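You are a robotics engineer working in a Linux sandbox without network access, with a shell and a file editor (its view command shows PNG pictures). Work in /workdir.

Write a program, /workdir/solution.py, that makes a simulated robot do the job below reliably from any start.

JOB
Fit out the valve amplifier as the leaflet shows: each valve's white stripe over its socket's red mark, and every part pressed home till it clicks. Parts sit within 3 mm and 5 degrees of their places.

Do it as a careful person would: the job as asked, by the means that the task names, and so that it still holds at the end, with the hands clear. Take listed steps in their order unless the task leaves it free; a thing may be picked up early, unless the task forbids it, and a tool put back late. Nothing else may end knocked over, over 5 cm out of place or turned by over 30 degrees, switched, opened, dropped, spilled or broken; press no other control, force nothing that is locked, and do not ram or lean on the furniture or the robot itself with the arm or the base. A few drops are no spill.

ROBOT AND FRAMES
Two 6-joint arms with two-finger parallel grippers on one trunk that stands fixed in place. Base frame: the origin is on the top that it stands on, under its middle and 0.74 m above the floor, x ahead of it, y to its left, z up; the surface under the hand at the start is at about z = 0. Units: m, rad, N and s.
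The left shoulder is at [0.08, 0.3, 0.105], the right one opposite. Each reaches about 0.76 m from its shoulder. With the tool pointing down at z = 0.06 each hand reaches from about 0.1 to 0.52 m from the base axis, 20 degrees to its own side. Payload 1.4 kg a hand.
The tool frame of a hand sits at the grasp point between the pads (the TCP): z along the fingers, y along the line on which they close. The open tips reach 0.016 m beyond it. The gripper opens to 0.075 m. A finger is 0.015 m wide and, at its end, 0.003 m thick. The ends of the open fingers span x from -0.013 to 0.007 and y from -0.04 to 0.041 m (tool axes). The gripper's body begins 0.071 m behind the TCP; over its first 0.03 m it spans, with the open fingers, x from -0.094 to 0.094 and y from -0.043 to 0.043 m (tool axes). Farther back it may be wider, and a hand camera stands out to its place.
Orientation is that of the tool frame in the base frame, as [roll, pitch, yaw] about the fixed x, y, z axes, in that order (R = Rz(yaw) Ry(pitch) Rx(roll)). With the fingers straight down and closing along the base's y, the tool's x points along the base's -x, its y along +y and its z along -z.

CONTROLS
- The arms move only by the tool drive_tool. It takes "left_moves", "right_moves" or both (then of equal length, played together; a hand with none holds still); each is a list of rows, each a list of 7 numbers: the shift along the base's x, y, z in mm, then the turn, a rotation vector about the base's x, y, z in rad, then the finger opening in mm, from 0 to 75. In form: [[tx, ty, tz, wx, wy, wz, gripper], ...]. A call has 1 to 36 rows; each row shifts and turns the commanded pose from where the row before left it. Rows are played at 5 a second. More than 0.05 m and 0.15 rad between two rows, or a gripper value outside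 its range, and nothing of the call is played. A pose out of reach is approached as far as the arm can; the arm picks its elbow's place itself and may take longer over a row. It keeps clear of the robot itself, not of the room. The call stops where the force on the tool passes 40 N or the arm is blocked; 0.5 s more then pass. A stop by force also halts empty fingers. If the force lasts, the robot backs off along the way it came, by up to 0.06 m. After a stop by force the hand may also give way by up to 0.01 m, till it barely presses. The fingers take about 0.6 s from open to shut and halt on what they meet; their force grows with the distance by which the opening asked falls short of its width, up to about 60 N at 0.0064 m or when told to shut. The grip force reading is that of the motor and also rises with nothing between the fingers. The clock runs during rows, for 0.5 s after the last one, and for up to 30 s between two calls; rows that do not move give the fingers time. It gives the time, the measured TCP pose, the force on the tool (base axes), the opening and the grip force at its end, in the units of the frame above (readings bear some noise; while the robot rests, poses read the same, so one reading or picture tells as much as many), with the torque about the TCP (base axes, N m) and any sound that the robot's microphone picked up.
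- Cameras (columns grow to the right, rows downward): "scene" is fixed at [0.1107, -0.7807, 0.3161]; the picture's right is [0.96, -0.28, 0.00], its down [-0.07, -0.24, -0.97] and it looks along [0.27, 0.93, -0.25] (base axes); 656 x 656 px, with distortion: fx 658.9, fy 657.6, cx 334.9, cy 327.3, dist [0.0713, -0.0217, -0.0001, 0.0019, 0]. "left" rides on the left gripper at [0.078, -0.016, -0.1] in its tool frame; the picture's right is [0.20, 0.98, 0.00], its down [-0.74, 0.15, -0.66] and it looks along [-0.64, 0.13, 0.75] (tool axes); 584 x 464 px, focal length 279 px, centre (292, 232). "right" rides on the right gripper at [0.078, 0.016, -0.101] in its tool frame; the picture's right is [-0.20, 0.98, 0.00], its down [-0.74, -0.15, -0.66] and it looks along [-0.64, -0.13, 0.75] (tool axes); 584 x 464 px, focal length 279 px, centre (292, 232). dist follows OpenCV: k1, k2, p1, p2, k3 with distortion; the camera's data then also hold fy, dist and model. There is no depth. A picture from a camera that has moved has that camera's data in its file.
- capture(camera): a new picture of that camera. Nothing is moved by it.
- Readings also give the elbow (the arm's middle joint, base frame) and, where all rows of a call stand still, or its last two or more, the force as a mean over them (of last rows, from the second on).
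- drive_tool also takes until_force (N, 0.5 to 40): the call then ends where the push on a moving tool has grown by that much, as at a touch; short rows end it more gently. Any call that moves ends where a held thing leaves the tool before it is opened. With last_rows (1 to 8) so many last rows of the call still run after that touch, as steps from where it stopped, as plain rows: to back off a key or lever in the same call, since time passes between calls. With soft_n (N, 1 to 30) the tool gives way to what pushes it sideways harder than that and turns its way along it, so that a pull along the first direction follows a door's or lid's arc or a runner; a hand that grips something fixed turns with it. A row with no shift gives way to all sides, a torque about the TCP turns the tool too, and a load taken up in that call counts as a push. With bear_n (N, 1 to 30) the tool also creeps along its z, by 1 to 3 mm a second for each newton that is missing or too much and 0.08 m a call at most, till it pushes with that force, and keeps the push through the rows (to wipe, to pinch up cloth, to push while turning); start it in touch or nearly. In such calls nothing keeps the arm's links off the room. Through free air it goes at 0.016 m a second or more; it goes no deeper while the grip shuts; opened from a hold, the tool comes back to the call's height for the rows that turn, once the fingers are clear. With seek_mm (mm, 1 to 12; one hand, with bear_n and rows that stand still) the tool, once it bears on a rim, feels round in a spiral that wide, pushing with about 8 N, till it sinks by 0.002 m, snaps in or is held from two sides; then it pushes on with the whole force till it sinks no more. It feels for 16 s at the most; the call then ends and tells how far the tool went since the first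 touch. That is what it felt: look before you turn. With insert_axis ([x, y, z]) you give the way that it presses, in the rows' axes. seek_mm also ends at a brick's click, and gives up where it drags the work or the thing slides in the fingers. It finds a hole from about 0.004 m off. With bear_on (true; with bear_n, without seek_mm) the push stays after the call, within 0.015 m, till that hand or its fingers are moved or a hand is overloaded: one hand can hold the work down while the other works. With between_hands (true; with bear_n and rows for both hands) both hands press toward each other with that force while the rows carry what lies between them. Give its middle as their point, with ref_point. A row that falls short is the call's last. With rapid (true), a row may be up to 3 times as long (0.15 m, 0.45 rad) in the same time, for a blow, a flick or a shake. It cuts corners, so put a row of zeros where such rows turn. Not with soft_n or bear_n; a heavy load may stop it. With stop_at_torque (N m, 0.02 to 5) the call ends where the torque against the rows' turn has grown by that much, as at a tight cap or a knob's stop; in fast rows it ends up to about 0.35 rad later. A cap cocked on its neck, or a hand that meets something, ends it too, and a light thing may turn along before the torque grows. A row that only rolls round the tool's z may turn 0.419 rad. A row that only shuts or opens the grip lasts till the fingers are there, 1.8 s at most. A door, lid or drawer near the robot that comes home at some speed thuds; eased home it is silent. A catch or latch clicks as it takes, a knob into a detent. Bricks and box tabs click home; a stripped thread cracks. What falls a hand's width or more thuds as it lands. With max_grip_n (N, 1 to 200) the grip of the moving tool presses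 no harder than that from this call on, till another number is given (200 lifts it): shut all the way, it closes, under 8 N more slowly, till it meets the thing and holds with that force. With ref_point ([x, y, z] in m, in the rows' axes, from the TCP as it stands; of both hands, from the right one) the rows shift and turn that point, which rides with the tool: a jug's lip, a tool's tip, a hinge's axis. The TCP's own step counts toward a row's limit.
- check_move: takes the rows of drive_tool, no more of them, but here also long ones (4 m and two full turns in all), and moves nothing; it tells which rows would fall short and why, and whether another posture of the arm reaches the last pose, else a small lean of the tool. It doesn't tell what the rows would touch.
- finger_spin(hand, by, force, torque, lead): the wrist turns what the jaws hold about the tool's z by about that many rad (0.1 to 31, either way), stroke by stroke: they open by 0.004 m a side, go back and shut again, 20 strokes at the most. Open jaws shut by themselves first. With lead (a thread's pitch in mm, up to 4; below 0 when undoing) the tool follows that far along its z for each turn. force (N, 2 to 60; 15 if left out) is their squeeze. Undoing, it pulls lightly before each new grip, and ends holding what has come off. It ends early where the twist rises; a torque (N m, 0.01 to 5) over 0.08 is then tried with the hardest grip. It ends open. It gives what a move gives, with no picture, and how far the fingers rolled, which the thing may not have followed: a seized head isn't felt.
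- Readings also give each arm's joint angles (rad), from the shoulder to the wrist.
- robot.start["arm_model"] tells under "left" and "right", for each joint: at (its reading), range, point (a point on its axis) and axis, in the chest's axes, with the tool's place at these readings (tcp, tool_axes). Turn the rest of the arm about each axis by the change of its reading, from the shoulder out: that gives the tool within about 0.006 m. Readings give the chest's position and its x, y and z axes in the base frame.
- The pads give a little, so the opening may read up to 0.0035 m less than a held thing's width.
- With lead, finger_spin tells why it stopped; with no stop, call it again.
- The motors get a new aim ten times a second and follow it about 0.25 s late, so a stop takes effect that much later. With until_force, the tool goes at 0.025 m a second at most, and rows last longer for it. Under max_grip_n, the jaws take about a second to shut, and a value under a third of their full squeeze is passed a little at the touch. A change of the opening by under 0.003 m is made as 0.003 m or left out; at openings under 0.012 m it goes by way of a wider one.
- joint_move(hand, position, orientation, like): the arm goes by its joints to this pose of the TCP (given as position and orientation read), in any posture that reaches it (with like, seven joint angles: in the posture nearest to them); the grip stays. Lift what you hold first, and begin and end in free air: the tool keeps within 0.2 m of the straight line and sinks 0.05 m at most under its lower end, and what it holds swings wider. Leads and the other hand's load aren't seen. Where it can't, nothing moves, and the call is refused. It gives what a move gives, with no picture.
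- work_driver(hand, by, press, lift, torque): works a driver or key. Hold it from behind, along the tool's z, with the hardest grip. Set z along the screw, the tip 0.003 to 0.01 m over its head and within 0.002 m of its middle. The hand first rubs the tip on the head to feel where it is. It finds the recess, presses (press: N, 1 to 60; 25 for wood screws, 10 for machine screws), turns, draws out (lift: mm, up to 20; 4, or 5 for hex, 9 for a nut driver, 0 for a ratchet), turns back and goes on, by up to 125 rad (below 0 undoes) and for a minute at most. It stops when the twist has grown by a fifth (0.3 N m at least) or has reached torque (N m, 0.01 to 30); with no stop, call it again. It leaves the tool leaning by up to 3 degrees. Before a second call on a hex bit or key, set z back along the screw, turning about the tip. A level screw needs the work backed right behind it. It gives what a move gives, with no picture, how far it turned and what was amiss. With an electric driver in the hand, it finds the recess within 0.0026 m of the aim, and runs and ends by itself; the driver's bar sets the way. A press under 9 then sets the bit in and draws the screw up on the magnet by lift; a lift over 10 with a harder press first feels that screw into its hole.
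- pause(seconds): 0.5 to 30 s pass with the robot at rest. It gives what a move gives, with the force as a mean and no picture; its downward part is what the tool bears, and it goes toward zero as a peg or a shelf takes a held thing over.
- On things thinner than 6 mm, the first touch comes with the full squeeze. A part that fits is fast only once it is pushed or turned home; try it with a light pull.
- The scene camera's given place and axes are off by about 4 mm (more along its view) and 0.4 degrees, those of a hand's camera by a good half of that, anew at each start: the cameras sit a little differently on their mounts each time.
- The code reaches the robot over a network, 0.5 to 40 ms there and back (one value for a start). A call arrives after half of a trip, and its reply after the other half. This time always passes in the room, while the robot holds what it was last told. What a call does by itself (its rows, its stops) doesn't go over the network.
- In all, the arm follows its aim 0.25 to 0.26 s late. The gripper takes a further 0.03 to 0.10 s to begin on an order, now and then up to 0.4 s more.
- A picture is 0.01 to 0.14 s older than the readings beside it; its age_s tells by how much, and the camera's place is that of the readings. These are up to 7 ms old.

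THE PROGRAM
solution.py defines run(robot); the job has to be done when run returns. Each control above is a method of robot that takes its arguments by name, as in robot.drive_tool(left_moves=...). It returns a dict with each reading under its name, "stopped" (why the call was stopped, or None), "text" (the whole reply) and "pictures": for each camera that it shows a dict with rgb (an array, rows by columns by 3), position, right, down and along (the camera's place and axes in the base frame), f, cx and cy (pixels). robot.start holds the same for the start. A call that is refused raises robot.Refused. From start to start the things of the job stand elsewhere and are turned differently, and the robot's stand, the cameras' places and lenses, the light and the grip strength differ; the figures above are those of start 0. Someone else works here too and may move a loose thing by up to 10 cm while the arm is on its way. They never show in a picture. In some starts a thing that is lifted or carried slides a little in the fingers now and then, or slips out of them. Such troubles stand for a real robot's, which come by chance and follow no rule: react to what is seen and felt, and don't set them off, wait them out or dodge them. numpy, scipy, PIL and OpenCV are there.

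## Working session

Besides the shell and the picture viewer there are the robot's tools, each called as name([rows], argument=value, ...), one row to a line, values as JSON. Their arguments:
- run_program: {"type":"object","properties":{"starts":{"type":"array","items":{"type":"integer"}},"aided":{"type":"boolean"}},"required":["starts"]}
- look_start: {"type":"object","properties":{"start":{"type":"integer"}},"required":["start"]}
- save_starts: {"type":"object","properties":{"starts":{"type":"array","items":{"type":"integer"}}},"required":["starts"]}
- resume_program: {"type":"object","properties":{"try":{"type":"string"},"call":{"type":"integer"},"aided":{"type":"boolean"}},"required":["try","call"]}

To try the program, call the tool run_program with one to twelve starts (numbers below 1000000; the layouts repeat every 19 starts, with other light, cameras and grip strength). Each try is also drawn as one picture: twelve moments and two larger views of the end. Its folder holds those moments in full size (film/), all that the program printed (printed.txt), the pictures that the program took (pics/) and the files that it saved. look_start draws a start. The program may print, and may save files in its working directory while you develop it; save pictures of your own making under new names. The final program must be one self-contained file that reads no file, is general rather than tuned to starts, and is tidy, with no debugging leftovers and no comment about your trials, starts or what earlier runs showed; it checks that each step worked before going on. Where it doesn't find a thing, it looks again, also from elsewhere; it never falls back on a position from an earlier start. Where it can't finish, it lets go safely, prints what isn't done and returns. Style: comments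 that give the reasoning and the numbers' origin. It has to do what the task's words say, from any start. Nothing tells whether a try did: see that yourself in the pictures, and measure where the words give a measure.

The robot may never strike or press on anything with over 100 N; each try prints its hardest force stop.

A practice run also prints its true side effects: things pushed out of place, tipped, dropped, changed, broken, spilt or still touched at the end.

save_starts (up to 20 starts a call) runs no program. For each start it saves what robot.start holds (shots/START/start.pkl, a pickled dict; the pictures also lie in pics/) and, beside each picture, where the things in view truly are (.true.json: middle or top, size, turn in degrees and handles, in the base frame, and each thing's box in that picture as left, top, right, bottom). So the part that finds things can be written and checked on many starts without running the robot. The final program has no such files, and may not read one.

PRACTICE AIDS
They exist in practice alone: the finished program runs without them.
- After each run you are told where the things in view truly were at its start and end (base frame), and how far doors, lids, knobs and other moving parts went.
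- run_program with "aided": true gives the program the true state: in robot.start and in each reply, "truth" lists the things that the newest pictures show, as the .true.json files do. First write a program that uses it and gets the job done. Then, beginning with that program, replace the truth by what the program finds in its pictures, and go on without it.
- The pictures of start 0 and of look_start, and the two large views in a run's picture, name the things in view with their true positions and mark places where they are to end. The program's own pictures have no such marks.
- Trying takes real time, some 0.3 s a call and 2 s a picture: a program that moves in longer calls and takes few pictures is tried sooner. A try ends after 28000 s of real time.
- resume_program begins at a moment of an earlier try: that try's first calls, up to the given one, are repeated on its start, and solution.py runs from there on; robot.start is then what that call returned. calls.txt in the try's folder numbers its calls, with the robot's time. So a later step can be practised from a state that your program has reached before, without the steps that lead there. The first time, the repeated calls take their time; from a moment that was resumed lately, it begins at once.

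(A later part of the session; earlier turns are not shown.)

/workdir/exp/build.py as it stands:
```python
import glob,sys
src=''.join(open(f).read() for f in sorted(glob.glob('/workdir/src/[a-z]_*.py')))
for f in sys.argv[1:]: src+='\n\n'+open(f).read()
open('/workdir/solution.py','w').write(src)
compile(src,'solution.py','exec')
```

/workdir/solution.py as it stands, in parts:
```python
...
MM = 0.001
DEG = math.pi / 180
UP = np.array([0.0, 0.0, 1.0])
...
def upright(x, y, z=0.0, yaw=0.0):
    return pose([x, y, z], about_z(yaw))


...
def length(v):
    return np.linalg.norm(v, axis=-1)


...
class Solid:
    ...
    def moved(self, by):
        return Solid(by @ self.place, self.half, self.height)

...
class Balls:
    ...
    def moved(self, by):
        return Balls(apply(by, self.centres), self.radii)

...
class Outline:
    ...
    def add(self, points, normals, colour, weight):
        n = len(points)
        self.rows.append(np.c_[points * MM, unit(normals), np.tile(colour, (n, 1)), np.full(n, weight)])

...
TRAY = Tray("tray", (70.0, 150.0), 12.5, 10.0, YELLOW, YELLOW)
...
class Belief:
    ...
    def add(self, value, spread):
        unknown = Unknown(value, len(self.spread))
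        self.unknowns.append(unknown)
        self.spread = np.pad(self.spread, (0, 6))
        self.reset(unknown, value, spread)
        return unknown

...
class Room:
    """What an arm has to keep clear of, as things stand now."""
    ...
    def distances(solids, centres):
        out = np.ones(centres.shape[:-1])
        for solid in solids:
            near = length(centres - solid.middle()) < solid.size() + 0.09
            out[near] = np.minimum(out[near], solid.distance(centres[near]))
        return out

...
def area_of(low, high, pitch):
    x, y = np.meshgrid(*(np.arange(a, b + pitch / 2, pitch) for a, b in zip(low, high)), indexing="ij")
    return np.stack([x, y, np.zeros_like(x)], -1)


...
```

run_program(starts=[244,245,246,247,248,249], aided=true)

```text
start 244: the program ran to its end; ended at 1116 s after 534 calls; force stops 0; side effects: none; picture: runs/047_start244/film.png
truly, at the start (base frame, m): valve amplifier middle [0.348, 0.042, 0.048], turned -34.0 degrees; large valve middle [0.464, 0.283, 0.059], turned -85.0 degrees; large valve middle [0.394, 0.277, 0.059], turned -85.0 degrees; small valve middle [0.324, 0.271, 0.044], turned -85.0 degrees; shield can middle [0.305, -0.215, 0.047], turned -84.0 degrees; valve guard middle [0.459, -0.198, 0.062], turned -84.0 degrees; valve guard middle [0.38, -0.207, 0.062], turned -84.0 degrees; volume knob middle [0.251, -0.271, 0.014], turned -65.0 degrees; balance knob middle [0.249, 0.265, 0.014], turned -85.0 degrees; valve tray middle [0.359, 0.274, 0.01], turned -85.0 degrees; guard tray middle [0.35, -0.21, 0.007], turned -84.0 degrees; teal t-shirt middle [0.369, -0.532, 0.05], its own corners (two of the hem, then the upper outer ends) [[0.326, -0.63, 0.006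], [0.345, -0.598, 0.005], [0.409, -0.628, 0.035], [0.394, -0.628, 0.008]], the middle of its top edge [0.391, -0.473, 0.083], 12% lying open; washing basket middle [0.375, -0.528, 0.035], turned 180.0 degrees; amplifier leaflet middle [0.632, 0.042, 0.133], turned -89.0 degrees
truly, at the end (base frame, m): valve amplifier middle [0.348, 0.042, 0.048], turned -34.0 degrees; large valve middle [0.401, 0.0, 0.102], turned -34.0 degrees; large valve middle [0.289, 0.077, 0.102], turned -34.0 degrees; small valve middle [0.345, 0.038, 0.087], turned -34.0 degrees; shield can middle [0.345, 0.039, 0.089], turned -18.0 degrees; valve guard middle [0.402, 0.0, 0.104], turned -60.0 degrees; valve guard middle [0.289, 0.077, 0.104], turned 11.0 degrees; volume knob middle [0.346, -0.025, 0.059], turned 178.0 degrees; balance knob middle [0.286, 0.016, 0.059], turned 74.0 degrees; teal t-shirt middle [0.369, -0.532, 0.05], its own corners (two of the hem, then the upper outer ends) [[0.326, -0.63, 0.006], [0.345, -0.598, 0.005], [0.409, -0.628, 0.035], [0.394, -0.628, 0.008]], the middle of its top edge [0.391, -0.473, 0.083], 12% lying open; washing basket middle [0.375, -0.528, 0.035], turned 180.0 degrees; valve tray middle [0.359, 0.274, 0.01], turned -85.0 degrees; guard tray middle [0.35, -0.21, 0.007], turned -84.0 degrees
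Looking again, since the second guard has slid in the fingers.
Looking again, since the brass knob is not where it was.
Looking again, since it is put back on purpose.
Looking again, since it is put back on purpose.
All parts have clicked home.

start 245: the program ran to its end; ended at 1084 s after 501 calls; force stops 0; side effects: none; picture: runs/047_start245/film.png
truly, at the start (base frame, m): valve amplifier middle [0.351, -0.015, 0.048], turned -2.0 degrees; large valve middle [0.464, 0.259, 0.059], turned -90.0 degrees; large valve middle [0.394, 0.259, 0.059], turned -90.0 degrees; small valve middle [0.324, 0.259, 0.044], turned -90.0 degrees; shield can middle [0.323, -0.246, 0.047], turned -79.0 degrees; valve guard middle [0.476, -0.217, 0.062], turned -79.0 degrees; valve guard middle [0.397, -0.232, 0.062], turned -79.0 degrees; volume knob middle [0.217, -0.364, 0.01], turned -126.0 degrees; balance knob middle [0.249, 0.259, 0.014], turned -90.0 degrees; valve tray middle [0.359, 0.259, 0.01], turned -90.0 degrees; guard tray middle [0.368, -0.237, 0.007], turned -79.0 degrees; teal t-shirt middle [0.369, -0.532, 0.05], its own corners (two of the hem, then the upper outer ends) [[0.326, -0.63, 0.006], [0.345, -0.598, 0.005], [0.409, -0.628, 0.035], [0.394, -0.628, 0.008]], the middle of its top edge [0.391, -0.473, 0.083], 12% lying open; washing basket middle [0.375, -0.528, 0.035], turned 180.0 degrees; amplifier leaflet middle [0.625, 0.03, 0.133], turned -90.0 degrees
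truly, at the end (base frame, m): valve amplifier middle [0.351, -0.015, 0.048], turned -2.0 degrees; large valve middle [0.418, -0.022, 0.102], turned -2.0 degrees; large valve middle [0.283, -0.016, 0.102], turned -2.0 degrees; small valve middle [0.351, -0.019, 0.087], turned -2.0 degrees; shield can middle [0.351, -0.019, 0.089], turned 13.0 degrees; valve guard middle [0.419, -0.022, 0.104], turned -31.0 degrees; valve guard middle [0.283, -0.016, 0.104], turned 29.0 degrees; volume knob middle [0.385, -0.072, 0.059], turned 100.0 degrees; balance knob middle [0.313, -0.069, 0.059], turned 106.0 degrees; teal t-shirt middle [0.369, -0.532, 0.05], its own corners (two of the hem, then the upper outer ends) [[0.326, -0.63, 0.006], [0.345, -0.598, 0.005], [0.409, -0.628, 0.035], [0.394, -0.628, 0.008]], the middle of its top edge [0.391, -0.473, 0.083], 12% lying open; washing basket middle [0.375, -0.528, 0.035], turned 180.0 degrees; valve tray middle [0.359, 0.259, 0.01], turned -90.0 degrees; guard tray middle [0.368, -0.237, 0.007], turned -79.0 degrees
Looking again, since it is put back on purpose.
Looking again, since the hand has met something beside the balance knob.
Looking again, since it is put back on purpose.
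All parts have clicked home.

start 246: the program ran to its end; ended at 871 s after 441 calls; force stops 0; side effects: none; picture: runs/047_start246/film.png
truly, at the start (base frame, m): valve amplifier middle [0.342, 0.068, 0.048], turned -121.0 degrees; large valve middle [0.461, 0.309, 0.059], turned -89.0 degrees; large valve middle [0.391, 0.308, 0.059], turned -89.0 degrees; small valve middle [0.321, 0.307, 0.044], turned -89.0 degrees; shield can middle [0.326, -0.28, 0.047], turned -101.0 degrees; valve guard middle [0.478, -0.311, 0.062], turned -101.0 degrees; valve guard middle [0.4, -0.295, 0.062], turned -101.0 degrees; volume knob middle [0.245, -0.307, 0.014], turned -45.0 degrees; balance knob middle [0.246, 0.306, 0.014], turned -89.0 degrees; valve tray middle [0.356, 0.307, 0.01], turned -89.0 degrees; guard tray middle [0.37, -0.289, 0.007], turned -101.0 degrees; teal t-shirt middle [0.369, -0.532, 0.05], its own corners (two of the hem, then the upper outer ends) [[0.326, -0.63, 0.006], [0.345, -0.598, 0.005], [0.409, -0.628, 0.035], [0.394, -0.628, 0.008]], the middle of its top edge [0.391, -0.473, 0.083], 12% lying open; washing basket middle [0.375, -0.528, 0.035], turned 180.0 degrees; amplifier leaflet middle [0.625, 0.03, 0.133], turned -90.0 degrees
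truly, at the end (base frame, m): valve amplifier middle [0.342, 0.068, 0.048], turned -121.0 degrees; large valve middle [0.304, 0.012, 0.102], turned -121.0 degrees; large valve middle [0.374, 0.129, 0.102], turned -121.0 degrees; small valve middle [0.339, 0.07, 0.087], turned -121.0 degrees; shield can middle [0.339, 0.07, 0.089], turned -38.0 degrees; valve guard middle [0.304, 0.012, 0.104], turned -8.0 degrees; valve guard middle [0.373, 0.128, 0.104], turned -68.0 degrees; volume knob middle [0.275, 0.066, 0.059], turned 45.0 degrees; balance knob middle [0.312, 0.128, 0.059], turned 169.0 degrees; teal t-shirt middle [0.369, -0.532, 0.05], its own corners (two of the hem, then the upper outer ends) [[0.326, -0.63, 0.006], [0.345, -0.598, 0.005], [0.409, -0.628, 0.035], [0.394, -0.628, 0.008]], the middle of its top edge [0.391, -0.473, 0.083], 12% lying open; valve tray middle [0.355, 0.308, 0.01], turned -89.0 degrees; guard tray middle [0.37, -0.289, 0.007], turned -101.0 degrees; washing basket middle [0.375, -0.528, 0.035], turned 180.0 degrees
Looking again, since it is put back on purpose.
Looking again, since it is put back on purpose.
All parts have clicked home.

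start 247: the simulator could not run this start; take another

start 248: the program ran to its end; ended at 1039 s after 469 calls; force stops 0; side effects: none; picture: runs/047_start248/film.png
truly, at the start (base frame, m): valve amplifier middle [0.246, 0.15, 0.048], turned -90.0 degrees; large valve middle [0.371, 0.4, 0.059], turned -89.0 degrees; large valve middle [0.301, 0.399, 0.059], turned -89.0 degrees; small valve middle [0.231, 0.398, 0.044], turned -89.0 degrees; shield can middle [0.245, -0.171, 0.047], turned -88.0 degrees; valve guard middle [0.4, -0.167, 0.062], turned -88.0 degrees; valve guard middle [0.32, -0.169, 0.062], turned -88.0 degrees; volume knob middle [-0.036, -0.147, 0.01], turned 61.0 degrees; balance knob middle [0.156, 0.397, 0.014], turned -89.0 degrees; teal t-shirt middle [0.269, -0.432, 0.05], its own corners (two of the hem, then the upper outer ends) [[0.226, -0.53, 0.006], [0.245, -0.498, 0.005], [0.309, -0.528, 0.035], [0.294, -0.528, 0.008]], the middle of its top edge [0.291, -0.373, 0.083], 12% lying open; guard tray middle [0.29, -0.17, 0.007], turned -88.0 degrees; washing basket middle [0.275, -0.428, 0.035], turned 180.0 degrees; valve tray middle [0.266, 0.399, 0.01], turned -89.0 degrees; amplifier leaflet middle [0.529, 0.132, 0.133], turned -91.0 degrees
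truly, at the end (base frame, m): valve amplifier middle [0.246, 0.15, 0.048], turned -90.0 degrees; large valve middle [0.243, 0.082, 0.102], turned -90.0 degrees; large valve middle [0.242, 0.218, 0.102], turned -90.0 degrees; small valve middle [0.243, 0.15, 0.087], turned -90.0 degrees; shield can middle [0.242, 0.15, 0.089], turned -9.0 degrees; valve guard middle [0.243, 0.082, 0.104], turned 21.0 degrees; valve guard middle [0.242, 0.218, 0.104], turned -28.0 degrees; volume knob middle [0.191, 0.114, 0.059], turned 91.0 degrees; balance knob middle [0.19, 0.186, 0.059], turned 71.0 degrees; teal t-shirt middle [0.269, -0.432, 0.05], its own corners (two of the hem, then the upper outer ends) [[0.226, -0.53, 0.006], [0.245, -0.498, 0.005], [0.309, -0.528, 0.035], [0.294, -0.528, 0.008]], the middle of its top edge [0.291, -0.373, 0.083], 12% lying open; washing basket middle [0.275, -0.428, 0.035], turned 180.0 degrees; valve tray middle [0.266, 0.399, 0.01], turned -89.0 degrees; guard tray middle [0.29, -0.17, 0.007], turned -88.0 degrees; amplifier leaflet middle [0.529, 0.132, 0.133], turned -91.0 degrees
Looking again, since it is put back on purpose.
Looking again, since the brass knob is not where it was.
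Looking again, since it is put back on purpose.
All parts have clicked home.

start 249: the program ran to its end; ended at 1017 s after 492 calls; force stops 0; side effects: none; picture: runs/047_start249/film.png
truly, at the start (base frame, m): valve amplifier middle [0.286, -0.014, 0.048], turned 10.0 degrees; large valve middle [0.448, 0.306, 0.059], turned -86.0 degrees; large valve middle [0.378, 0.302, 0.059], turned -86.0 degrees; small valve middle [0.308, 0.297, 0.044], turned -86.0 degrees; shield can middle [0.316, -0.236, 0.047], turned -87.0 degrees; valve guard middle [0.471, -0.227, 0.062], turned -87.0 degrees; valve guard middle [0.391, -0.231, 0.062], turned -87.0 degrees; volume knob middle [0.268, -0.369, 0.01], turned -55.0 degrees; balance knob middle [0.233, 0.292, 0.014], turned -86.0 degrees; valve tray middle [0.343, 0.299, 0.01], turned -86.0 degrees; guard tray middle [0.361, -0.233, 0.007], turned -87.0 degrees; teal t-shirt middle [0.369, -0.532, 0.05], its own corners (two of the hem, then the upper outer ends) [[0.326, -0.63, 0.006], [0.345, -0.598, 0.005], [0.409, -0.628, 0.035], [0.394, -0.628, 0.008]], the middle of its top edge [0.391, -0.473, 0.083], 12% lying open; washing basket middle [0.375, -0.528, 0.035], turned 180.0 degrees; amplifier leaflet middle [0.625, 0.03, 0.133], turned -90.0 degrees; yellow drive middle [0.545, 0.475, -0.182], turned -90.0 degrees
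truly, at the end (base frame, m): valve amplifier middle [0.286, -0.014, 0.048], turned 11.0 degrees; large valve middle [0.353, -0.005, 0.102], turned 11.0 degrees; large valve middle [0.22, -0.03, 0.102], turned 11.0 degrees; shield can middle [0.287, -0.018, 0.089], turned 14.0 degrees; valve guard middle [0.354, -0.005, 0.104], turned -76.0 degrees; valve guard middle [0.22, -0.03, 0.104], turned -64.0 degrees; volume knob middle [0.332, -0.062, 0.059], turned 153.0 degrees; balance knob middle [0.261, -0.075, 0.059], turned -126.0 degrees; teal t-shirt middle [0.369, -0.532, 0.05], its own corners (two of the hem, then the upper outer ends) [[0.326, -0.63, 0.006], [0.345, -0.598, 0.005], [0.409, -0.628, 0.035], [0.394, -0.628, 0.008]], the middle of its top edge [0.391, -0.473, 0.083], 12% lying open; valve tray middle [0.343, 0.299, 0.01], turned -86.0 degrees; washing basket middle [0.375, -0.528, 0.035], turned 180.0 degrees; guard tray middle [0.361, -0.233, 0.007], turned -87.0 degrees
Looking again, since the second guard has slid in the fingers.
Looking again, since it is put back on purpose.
Looking again, since it is put back on purpose.
All parts have clicked home.
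```

```bash
cd /workdir && grep -h "carry_to" runs/047_*/log.txt | cut -c1-120; n=$(grep -n "has met something" runs/047_start245/log.txt | head -1 | cut -d: -f1); sed -n "$((n-22)),$((n+2))p" runs/047_start245/log.txt | cut -c1-190; for s in 244 248; do echo $s; n=$(grep -n "not where it was" runs/047_start$s/log.txt | head -1 | cut -d: -f1); sed -n "$((n-6)),$((n))p" runs/047_start$s/log.txt | cut -c1-190; done
```

```text
== carry_to [ 455.  -203.4    2.9] home [ 455.  -203.4    2.9]
== carry_to [140. -80.   0.] home [335.  225.7   2.8]
== carry_to [137.7 -75.8  -0.1] home [137.7 -75.8  -0.1]
== carry_to [ 140. -110.    0.] home [ 244.5 -275.6    3.5]
== carry_to [ 136.2 -106.     1.8] home [ 136.2 -106.     1.8]
== carry_to [252.5 259.7   4.9] home [252.5 259.7   4.9]
== carry_to [140.  40.   0.] home [251.2 256.1   2.6]
== carry_to [ 216.2 -365.6    0.6] home [ 216.2 -365.6    0.6]
== carry_to [234.5 305.9   2. ] home [234.5 305.9   2. ]
== carry_to [140.  40.   0.] home [ 236.7 -309.4    4.3]
== carry_to [140.   40.7   0.1] home [140.   40.7   0.1]
== carry_to [152.  394.1   2.2] home [152.  394.1   2.2]
== carry_to [ -43.5 -151.8    1.2] home [ -43.5 -151.8    1.2]
== carry_to [ 456.7 -231.3    3.8] home [ 456.7 -231.3    3.8]
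== carry_to [223.4 291.7   2.6] home [223.4 291.7   2.6]
== carry_to [ 253.1 -372.8    0.5] home [ 253.1 -372.8    0.5]
  see #304 l tray 0.90 104  sur [ 1.7  0.1 -0.1  0.1  0.   0.1] [361.7 259.   -0.2] y89.6 l0.1
  see #286 r tray 0.81 27  sur [-0.6 -0.6  0.1 -0.   0.   0.2] [ 368.1 -239.9    0. ] y100.2 l0.0
  see #292 l tray 0.87 98  sur [ 1.1 -1.4 -1.8  0.2 -0.1  0.2] [ 368.8 -239.4   -0.1] y100.3 l0.1
  see #298 l tray 0.88 63  sur [1.3 0.9 0.1 0.2 0.2 0.1] [ 368.4 -239.    -0.1] y100.3 l0.1
  see #301 r tray 0.87 109  sur [-0.6  0.2 -0.7  0.3 -0.   0.1] [ 368.6 -239.3   -0.2] y100.3 l0.2
== trays tray ['[361.6 259.   -0.2] y89.6 l0.1', '[ 368.6 -239.3   -0.2] y100.3 l0.2']
  see #292 l washing b 0.78 73  sur [ 5.1 -7.5 -4.5  0.5  0.4 -0. ] [ 375.5 -533.7   -0. ] y-0.1 l0.2
  see #298 l washing b 0.88 64  sur [-0.3 -1.2 -1.5  0.3  0.1  0. ] [ 375.3 -534.3   -0.1] y-0.1 l0.2
  see #301 r washing b 0.86 66  sur [-0.3  2.8 -1.4  0.2  0.1 -0. ] [ 375.1 -532.4   -0.1] y-0.1 l0.3
  see #307 r washing b 0.99 85  sur [-1.1  0.6  0.1  0.   0.  -0.1] [ 374.5 -532.    -0.1] y-0.2 l0.3
== trays washing basket ['[ 374.5 -532.    -0.1] y-0.2 l0.3']
===== balance knob t=667
== take right cost 3.4 tilt 45 heading 50 put 120
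  #308 r 32 [229.  267.1  85.3] F [ 0.3 -2.2 -0.3] w37.1 
  #309 r 4 [232.6 267.5  63.2] F [-1.1 -3.6 -0.3] w37.1 
  see #310 r brass kno 0.80 50  sur [ 1.1  1.8  3.3  0.5  0.3 -0. ] [251.7 256.    4. ] y-0.0 l0.1 | T [248. 256.   4.] -60.0 0
  #311 r 3 [237.  267.5  55.5] F [-0.4 -0.2  0.9] w37.1 
  #312 r 3 [241.4 263.8  51.6] F [ 0.2  1.3 -0.3] w37.1 
  #313 r 2 [241.6 263.8  51.7] F [-1.4 -1.2 -0.1] w37.1 
  #314 r 2 [244.  263.1  51.9] F [-1.2 -0.5 -0.7] w37.1 
  #315 r 2 [244.  263.1  51.7] F [0.2 0.3 0.3] w37.1 
  #316 r 4 [242.8 262.2  74.6] F [ 0.1  1.9 -0.5] w37.1 
== TROUBLE ('the hand has met something beside the balance knob',) ['run', 'fit_part', 'take', 'come_down']
  #317 r 30 [ 262.3 -407.3  264.3] F [0.1 0.1 1.6] w37.1 
  #318 r 19 [299.9 -92.3 190.7] F [-1.   0.3 -0.3] w0.0 
244
===== balance knob t=587
== take left cost 1.2 tilt -5 heading 0 put 260
  #291 r 3 [394.6   1.8 209.5] F [-0.8  0.2 -1.5] w58.4 
  #292 r 23 [ 274.4 -400.2  275. ] F [0.6 0.5 0.5] w58.4 
  #293 l 15 [252.  266.1  77. ] F [ 2.3 -1.7  0.9] w36.8 
  #294 l 3 [251.1 266.5  56.2] F [-0.3  0.1  0.7] w36.8 
== TROUBLE ('the brass knob is not where it was',) ['run', 'fit_part', 'take', 'check']
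248
== take left cost 1.5 tilt -10 heading 0 put 310
  #315 r 3 [   2.  -101.9  219.9] F [ 0.6  0.1 -0.4] w0.0 
  #316 r 28 [ 265.3 -399.6  270.4] F [ 0.9 -0.8  3.6] w0.0 
  #317 l 12 [157.  409.3  75. ] F [ 1.9 -0.2  1.3] w36.9 
  #318 l 3 [155.5 410.1  54.8] F [-0.1  0.1  0.1] w36.9 
  see #319 l brass kno 0.00 0 BAD sur [ 0.  -4.2  1.5 -0.   0.  -0. ] [155.8 395.6   1.4] y0.0 l0.0 | T [197. 353.   4.] -88.0 0
== TROUBLE ('the brass knob is not where it was',) ['run', 'fit_part', 'take', 'check']
```

```bash
cd /workdir && python3 exp/build.py && python3 - <<'E'
import solution as S, numpy as np
from solution import *
tray=upright(0.3432,-0.2156,0,95.7*DEG)
rims=[s.moved(tray) for s in TRAY.solids]
for home in ([0.2445,-0.2756,0.0035],[0.2445,-0.255,0.0035],[0.2432,-0.2757,0.004],[0.2,-0.31,0]):
    shifts = area_of((-0.009, -0.009), (0.009, 0.009), 0.003).reshape(-1, 3)
    d=Room.distances(rims,np.array(home)+shifts+6*MM*UP)
    room=np.minimum(d,(15.5+6)*MM); i=np.argmax(room-0.1*length(shifts))
    print(home,d[len(d)//2],shifts[i],d[i])
E
cp solution.py exp/final_v4.py; rm -rf src_v4; cp -r src src_v4; wc solution.py; python3 - <<'E'
import ast,re
s=open('/workdir/solution.py').read()
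t=ast.parse(s)
names=set()
for n in ast.walk(t):
    if isinstance(n,(ast.FunctionDef,ast.ClassDef)): names.add(n.name)
    if isinstance(n,ast.Name) and isinstance(n.ctx,ast.Store): names.add(n.id)
    if isinstance(n,ast.Attribute) and isinstance(n.ctx,ast.Store): names.add(n.attr)
    if isinstance(n,ast.arg): names.add(n.arg)
print([n for n in names if len(re.findall(r'\b'+n+r'\b',s))<2])
E
```

```text
[0.2445, -0.2756, 0.0035] 0.015099525102023588 [-0.003  0.006  0.   ] 0.02136781777102187
[0.2445, -0.255, 0.0035] 0.03559766984322485 [1.73472348e-18 1.73472348e-18 0.00000000e+00] 0.03559766984322485
[0.2432, -0.2757, 0.004] 0.015129135219694207 [-0.003  0.006  0.   ] 0.021397427888692488
[0.2, -0.31, 0] 0.009888646620178593 [-0.009 -0.009  0.   ] 0.02128719885991282
  2443  15450 122382 solution.py
[]
```

run_program(starts=[3000,3001,3002,3003,3004,3005])

```text
start 3000: the program ran to its end; ended at 720 s after 343 calls; force stops 0; side effects: none; picture: runs/048_start3000/film.png
truly, at the start (base frame, m): valve amplifier middle [0.351, -0.015, 0.048], turned -2.0 degrees; large valve middle [0.464, 0.259, 0.059], turned -90.0 degrees; large valve middle [0.394, 0.259, 0.059], turned -90.0 degrees; small valve middle [0.324, 0.259, 0.044], turned -90.0 degrees; shield can middle [0.323, -0.246, 0.047], turned -79.0 degrees; valve guard middle [0.476, -0.217, 0.062], turned -79.0 degrees; valve guard middle [0.397, -0.232, 0.062], turned -79.0 degrees; volume knob middle [0.217, -0.364, 0.01], turned -126.0 degrees; balance knob middle [0.249, 0.259, 0.014], turned -90.0 degrees; valve tray middle [0.359, 0.259, 0.01], turned -90.0 degrees; guard tray middle [0.368, -0.237, 0.007], turned -79.0 degrees; teal t-shirt middle [0.369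, -0.532, 0.05], its own corners (two of the hem, then the upper outer ends) [[0.326, -0.63, 0.006], [0.345, -0.598, 0.005], [0.409, -0.628, 0.035], [0.394, -0.628, 0.008]], the middle of its top edge [0.391, -0.473, 0.083], 12% lying open; washing basket middle [0.375, -0.528, 0.035], turned 180.0 degrees; amplifier leaflet middle [0.625, 0.03, 0.133], turned -90.0 degrees
truly, at the end (base frame, m): valve amplifier middle [0.351, -0.015, 0.048], turned -2.0 degrees; large valve middle [0.419, -0.022, 0.102], turned -2.0 degrees; large valve middle [0.283, -0.016, 0.102], turned -2.0 degrees; shield can middle [0.351, -0.019, 0.089], turned 8.0 degrees; valve guard middle [0.419, -0.022, 0.104], turned -52.0 degrees; valve guard middle [0.283, -0.016, 0.104], turned -50.0 degrees; volume knob middle [0.385, -0.072, 0.059], turned 101.0 degrees; balance knob middle [0.313, -0.069, 0.059], turned -5.0 degrees; teal t-shirt middle [0.369, -0.532, 0.05], its own corners (two of the hem, then the upper outer ends) [[0.326, -0.63, 0.006], [0.345, -0.598, 0.005], [0.409, -0.628, 0.035], [0.394, -0.628, 0.008]], the middle of its top edge [0.391, -0.473, 0.083], 12% lying open; washing basket middle [0.375, -0.528, 0.035], turned 180.0 degrees; valve tray middle [0.359, 0.259, 0.01], turned -90.0 degrees; guard tray middle [0.368, -0.237, 0.007], turned -79.0 degrees
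All parts have clicked home.

start 3001: the program ran to its end; ended at 650 s after 334 calls; force stops 0; side effects: none; picture: runs/048_start3001/film.png
truly, at the start (base frame, m): valve amplifier middle [0.342, 0.068, 0.048], turned -121.0 degrees; large valve middle [0.461, 0.309, 0.059], turned -89.0 degrees; large valve middle [0.391, 0.308, 0.059], turned -89.0 degrees; small valve middle [0.321, 0.307, 0.044], turned -89.0 degrees; shield can middle [0.326, -0.28, 0.047], turned -101.0 degrees; valve guard middle [0.478, -0.311, 0.062], turned -101.0 degrees; valve guard middle [0.4, -0.295, 0.062], turned -101.0 degrees; volume knob middle [0.245, -0.307, 0.014], turned -45.0 degrees; balance knob middle [0.246, 0.306, 0.014], turned -89.0 degrees; valve tray middle [0.356, 0.307, 0.01], turned -89.0 degrees; guard tray middle [0.37, -0.289, 0.007], turned -101.0 degrees; teal t-shirt middle [0.369, -0.532, 0.05], its own corners (two of the hem, then the upper outer ends) [[0.326, -0.63, 0.006], [0.345, -0.598, 0.005], [0.409, -0.628, 0.035], [0.394, -0.628, 0.008]], the middle of its top edge [0.391, -0.473, 0.083], 12% lying open; washing basket middle [0.375, -0.528, 0.035], turned 180.0 degrees; amplifier leaflet middle [0.625, 0.03, 0.133], turned -90.0 degrees; silver drive middle [0.545, 0.435, -0.182], turned -90.0 degrees; memory module middle [0.45, 0.435, -0.217], turned -90.0 degrees
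truly, at the end (base frame, m): valve amplifier middle [0.342, 0.068, 0.048], turned -121.0 degrees; large valve middle [0.304, 0.012, 0.102], turned -121.0 degrees; large valve middle [0.373, 0.128, 0.102], turned -121.0 degrees; shield can middle [0.338, 0.07, 0.089], turned -37.0 degrees; valve guard middle [0.304, 0.012, 0.104], turned -50.0 degrees; valve guard middle [0.373, 0.128, 0.104], turned -64.0 degrees; volume knob middle [0.275, 0.066, 0.059], turned -145.0 degrees; balance knob middle [0.312, 0.128, 0.059], turned 109.0 degrees; teal t-shirt middle [0.369, -0.532, 0.05], its own corners (two of the hem, then the upper outer ends) [[0.326, -0.63, 0.006], [0.345, -0.598, 0.005], [0.409, -0.628, 0.035], [0.394, -0.628, 0.008]], the middle of its top edge [0.391, -0.473, 0.083], 12% lying open; valve tray middle [0.355, 0.307, 0.01], turned -89.0 degrees; guard tray middle [0.37, -0.289, 0.007], turned -101.0 degrees; washing basket middle [0.375, -0.528, 0.035], turned 180.0 degrees
All parts have clicked home.

start 3002: the program ran to its end; ended at 675 s after 320 calls; force stops 0; side effects: none; picture: runs/048_start3002/film.png
truly, at the start (base frame, m): valve amplifier middle [0.295, 0.037, 0.048], turned -40.0 degrees; large valve middle [0.457, 0.292, 0.059], turned -93.0 degrees; large valve middle [0.387, 0.295, 0.059], turned -93.0 degrees; small valve middle [0.317, 0.298, 0.044], turned -93.0 degrees; shield can middle [0.366, -0.275, 0.047], turned -88.0 degrees; valve guard middle [0.521, -0.269, 0.062], turned -88.0 degrees; valve guard middle [0.438, -0.27, 0.063], turned -79.0 degrees; volume knob middle [0.182, -0.258, 0.01], turned -162.0 degrees; balance knob middle [0.242, 0.302, 0.014], turned -93.0 degrees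; valve tray middle [0.352, 0.297, 0.01], turned -93.0 degrees; guard tray middle [0.411, -0.273, 0.007], turned -88.0 degrees; teal t-shirt middle [0.369, -0.532, 0.05], its own corners (two of the hem, then the upper outer ends) [[0.326, -0.63, 0.006], [0.345, -0.598, 0.005], [0.409, -0.628, 0.035], [0.394, -0.628, 0.008]], the middle of its top edge [0.391, -0.473, 0.083], 12% lying open; washing basket middle [0.375, -0.528, 0.035], turned 180.0 degrees; amplifier leaflet middle [0.62, 0.05, 0.133], turned -90.0 degrees
truly, at the end (base frame, m): valve amplifier middle [0.295, 0.037, 0.048], turned -40.0 degrees; large valve middle [0.344, -0.009, 0.102], turned -40.0 degrees; large valve middle [0.239, 0.077, 0.102], turned -40.0 degrees; small valve middle [0.292, 0.034, 0.087], turned -40.0 degrees; shield can middle [0.292, 0.034, 0.089], turned -38.0 degrees; valve guard middle [0.344, -0.009, 0.104], turned 3.0 degrees; valve guard middle [0.24, 0.077, 0.104], turned -29.0 degrees; volume knob middle [0.287, -0.029, 0.059], turned -131.0 degrees; balance knob middle [0.231, 0.017, 0.059], turned 118.0 degrees; teal t-shirt middle [0.369, -0.532, 0.05], its own corners (two of the hem, then the upper outer ends) [[0.326, -0.63, 0.006], [0.345, -0.598, 0.005], [0.409, -0.628, 0.035], [0.394, -0.628, 0.008]], the middle of its top edge [0.391, -0.473, 0.083], 12% lying open; valve tray middle [0.352, 0.297, 0.01], turned -93.0 degrees; washing basket middle [0.375, -0.528, 0.035], turned 180.0 degrees; guard tray middle [0.411, -0.273, 0.007], turned -88.0 degrees
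All parts have clicked home.

start 3003: the program ran to its end; ended at 801 s after 362 calls; force stops 0; side effects: none; picture: runs/048_start3003/film.png
truly, at the start (base frame, m): valve amplifier middle [0.246, 0.15, 0.048], turned -90.0 degrees; large valve middle [0.371, 0.4, 0.059], turned -89.0 degrees; large valve middle [0.301, 0.399, 0.059], turned -89.0 degrees; small valve middle [0.231, 0.398, 0.044], turned -89.0 degrees; shield can middle [0.245, -0.171, 0.047], turned -88.0 degrees; valve guard middle [0.4, -0.167, 0.062], turned -88.0 degrees; valve guard middle [0.32, -0.169, 0.062], turned -88.0 degrees; volume knob middle [-0.036, -0.147, 0.01], turned 61.0 degrees; balance knob middle [0.156, 0.397, 0.014], turned -89.0 degrees; teal t-shirt middle [0.269, -0.432, 0.05], its own corners (two of the hem, then the upper outer ends) [[0.226, -0.53, 0.006], [0.245, -0.498, 0.005], [0.309, -0.528, 0.035], [0.294, -0.528, 0.008]], the middle of its top edge [0.291, -0.373, 0.083], 12% lying open; guard tray middle [0.29, -0.17, 0.007], turned -88.0 degrees; washing basket middle [0.275, -0.428, 0.035], turned 180.0 degrees; valve tray middle [0.266, 0.399, 0.01], turned -89.0 degrees; amplifier leaflet middle [0.529, 0.132, 0.133], turned -91.0 degrees
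truly, at the end (base frame, m): valve amplifier middle [0.246, 0.15, 0.048], turned -90.0 degrees; large valve middle [0.242, 0.082, 0.102], turned -90.0 degrees; large valve middle [0.242, 0.218, 0.102], turned -90.0 degrees; shield can middle [0.242, 0.15, 0.089], turned -18.0 degrees; valve guard middle [0.243, 0.082, 0.104], turned -49.0 degrees; valve guard middle [0.242, 0.218, 0.104], turned -27.0 degrees; volume knob middle [0.191, 0.114, 0.059], turned 72.0 degrees; balance knob middle [0.19, 0.186, 0.059], turned 68.0 degrees; teal t-shirt middle [0.269, -0.432, 0.05], its own corners (two of the hem, then the upper outer ends) [[0.226, -0.53, 0.006], [0.245, -0.498, 0.005], [0.309, -0.528, 0.035], [0.294, -0.528, 0.008]], the middle of its top edge [0.291, -0.373, 0.083], 12% lying open; washing basket middle [0.275, -0.428, 0.035], turned 180.0 degrees; valve tray middle [0.266, 0.399, 0.01], turned -89.0 degrees; guard tray middle [0.29, -0.17, 0.007], turned -88.0 degrees; amplifier leaflet middle [0.529, 0.132, 0.133], turned -91.0 degrees
Looking again, since the brass knob is not where it was.
All parts have clicked home.

start 3004: the program ran to its end; ended at 722 s after 366 calls; force stops 0; side effects: none; picture: runs/048_start3004/film.png
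truly, at the start (base frame, m): valve amplifier middle [0.286, -0.014, 0.048], turned 10.0 degrees; large valve middle [0.448, 0.306, 0.059], turned -86.0 degrees; large valve middle [0.378, 0.302, 0.059], turned -86.0 degrees; small valve middle [0.308, 0.297, 0.044], turned -86.0 degrees; shield can middle [0.316, -0.236, 0.047], turned -87.0 degrees; valve guard middle [0.471, -0.227, 0.062], turned -87.0 degrees; valve guard middle [0.391, -0.231, 0.062], turned -87.0 degrees; volume knob middle [0.268, -0.369, 0.01], turned -55.0 degrees; balance knob middle [0.233, 0.292, 0.014], turned -86.0 degrees; valve tray middle [0.343, 0.299, 0.01], turned -86.0 degrees; guard tray middle [0.361, -0.233, 0.007], turned -87.0 degrees; teal t-shirt middle [0.369, -0.532, 0.05], its own corners (two of the hem, then the upper outer ends) [[0.326, -0.63, 0.006], [0.345, -0.598, 0.005], [0.409, -0.628, 0.035], [0.394, -0.628, 0.008]], the middle of its top edge [0.391, -0.473, 0.083], 12% lying open; washing basket middle [0.375, -0.528, 0.035], turned 180.0 degrees; amplifier leaflet middle [0.625, 0.03, 0.133], turned -90.0 degrees
truly, at the end (base frame, m): valve amplifier middle [0.286, -0.014, 0.048], turned 11.0 degrees; large valve middle [0.353, -0.005, 0.102], turned 11.0 degrees; large valve middle [0.22, -0.03, 0.102], turned 11.0 degrees; small valve middle [0.287, -0.017, 0.087], turned 11.0 degrees; shield can middle [0.287, -0.018, 0.089], turned 13.0 degrees; valve guard middle [0.354, -0.005, 0.104], turned -95.0 degrees; valve guard middle [0.22, -0.03, 0.104], turned -65.0 degrees; volume knob middle [0.332, -0.062, 0.059], turned -175.0 degrees; balance knob middle [0.261, -0.075, 0.059], turned 167.0 degrees; teal t-shirt middle [0.369, -0.532,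 0.05], its own corners (two of the hem, then the upper outer ends) [[0.326, -0.63, 0.006], [0.345, -0.598, 0.005], [0.409, -0.628, 0.035], [0.394, -0.628, 0.008]], the middle of its top edge [0.391, -0.473, 0.083], 12% lying open; valve tray middle [0.342, 0.299, 0.01], turned -86.0 degrees; washing basket middle [0.375, -0.528, 0.035], turned 180.0 degrees; guard tray middle [0.361, -0.233, 0.007], turned -87.0 degrees
All parts have clicked home.

start 3005: the program ran to its end; ended at 821 s after 412 calls; force stops 0; side effects: none; picture: runs/048_start3005/film.png
truly, at the start (base frame, m): valve amplifier middle [0.391, 0.152, 0.048], turned 80.0 degrees; large valve middle [0.454, 0.404, 0.059], turned -89.0 degrees; large valve middle [0.384, 0.403, 0.059], turned -89.0 degrees; small valve middle [0.314, 0.401, 0.044], turned -89.0 degrees; shield can middle [0.308, -0.174, 0.047], turned -92.0 degrees; valve guard middle [0.463, -0.179, 0.062], turned -92.0 degrees; valve guard middle [0.383, -0.176, 0.062], turned -92.0 degrees; volume knob middle [0.237, -0.204, 0.014], turned -82.0 degrees; balance knob middle [0.239, 0.399, 0.014], turned -89.0 degrees; teal t-shirt middle [0.369, -0.432, 0.05], its own corners (two of the hem, then the upper outer ends) [[0.326, -0.53, 0.006], [0.345, -0.498, 0.005], [0.409, -0.528, 0.035], [0.394, -0.528, 0.008]], the middle of its top edge [0.391, -0.373, 0.083], 12% lying open; washing basket middle [0.375, -0.428, 0.035], turned 180.0 degrees; guard tray middle [0.353, -0.175, 0.007], turned -92.0 degrees; valve tray middle [0.349, 0.402, 0.01], turned -89.0 degrees
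truly, at the end (base frame, m): valve amplifier middle [0.391, 0.152, 0.048], turned 80.0 degrees; large valve middle [0.407, 0.219, 0.102], turned 80.0 degrees; large valve middle [0.384, 0.084, 0.102], turned 80.0 degrees; small valve middle [0.395, 0.151, 0.087], turned 80.0 degrees; shield can middle [0.395, 0.152, 0.089], turned -60.0 degrees; valve guard middle [0.407, 0.219, 0.104], turned -33.0 degrees; valve guard middle [0.384, 0.085, 0.104], turned -63.0 degrees; volume knob middle [0.453, 0.178, 0.059], turned 78.0 degrees; balance knob middle [0.441, 0.107, 0.059], turned -38.0 degrees; teal t-shirt middle [0.369, -0.432, 0.05], its own corners (two of the hem, then the upper outer ends) [[0.326, -0.53, 0.006], [0.345, -0.498, 0.005], [0.409, -0.528, 0.035], [0.394, -0.528, 0.008]], the middle of its top edge [0.391, -0.373, 0.083], 12% lying open; washing basket middle [0.375, -0.428, 0.035], turned 180.0 degrees; valve tray middle [0.349, 0.402, 0.01], turned -89.0 degrees; guard tray middle [0.353, -0.175, 0.007], turned -92.0 degrees
All parts have clicked home.
```

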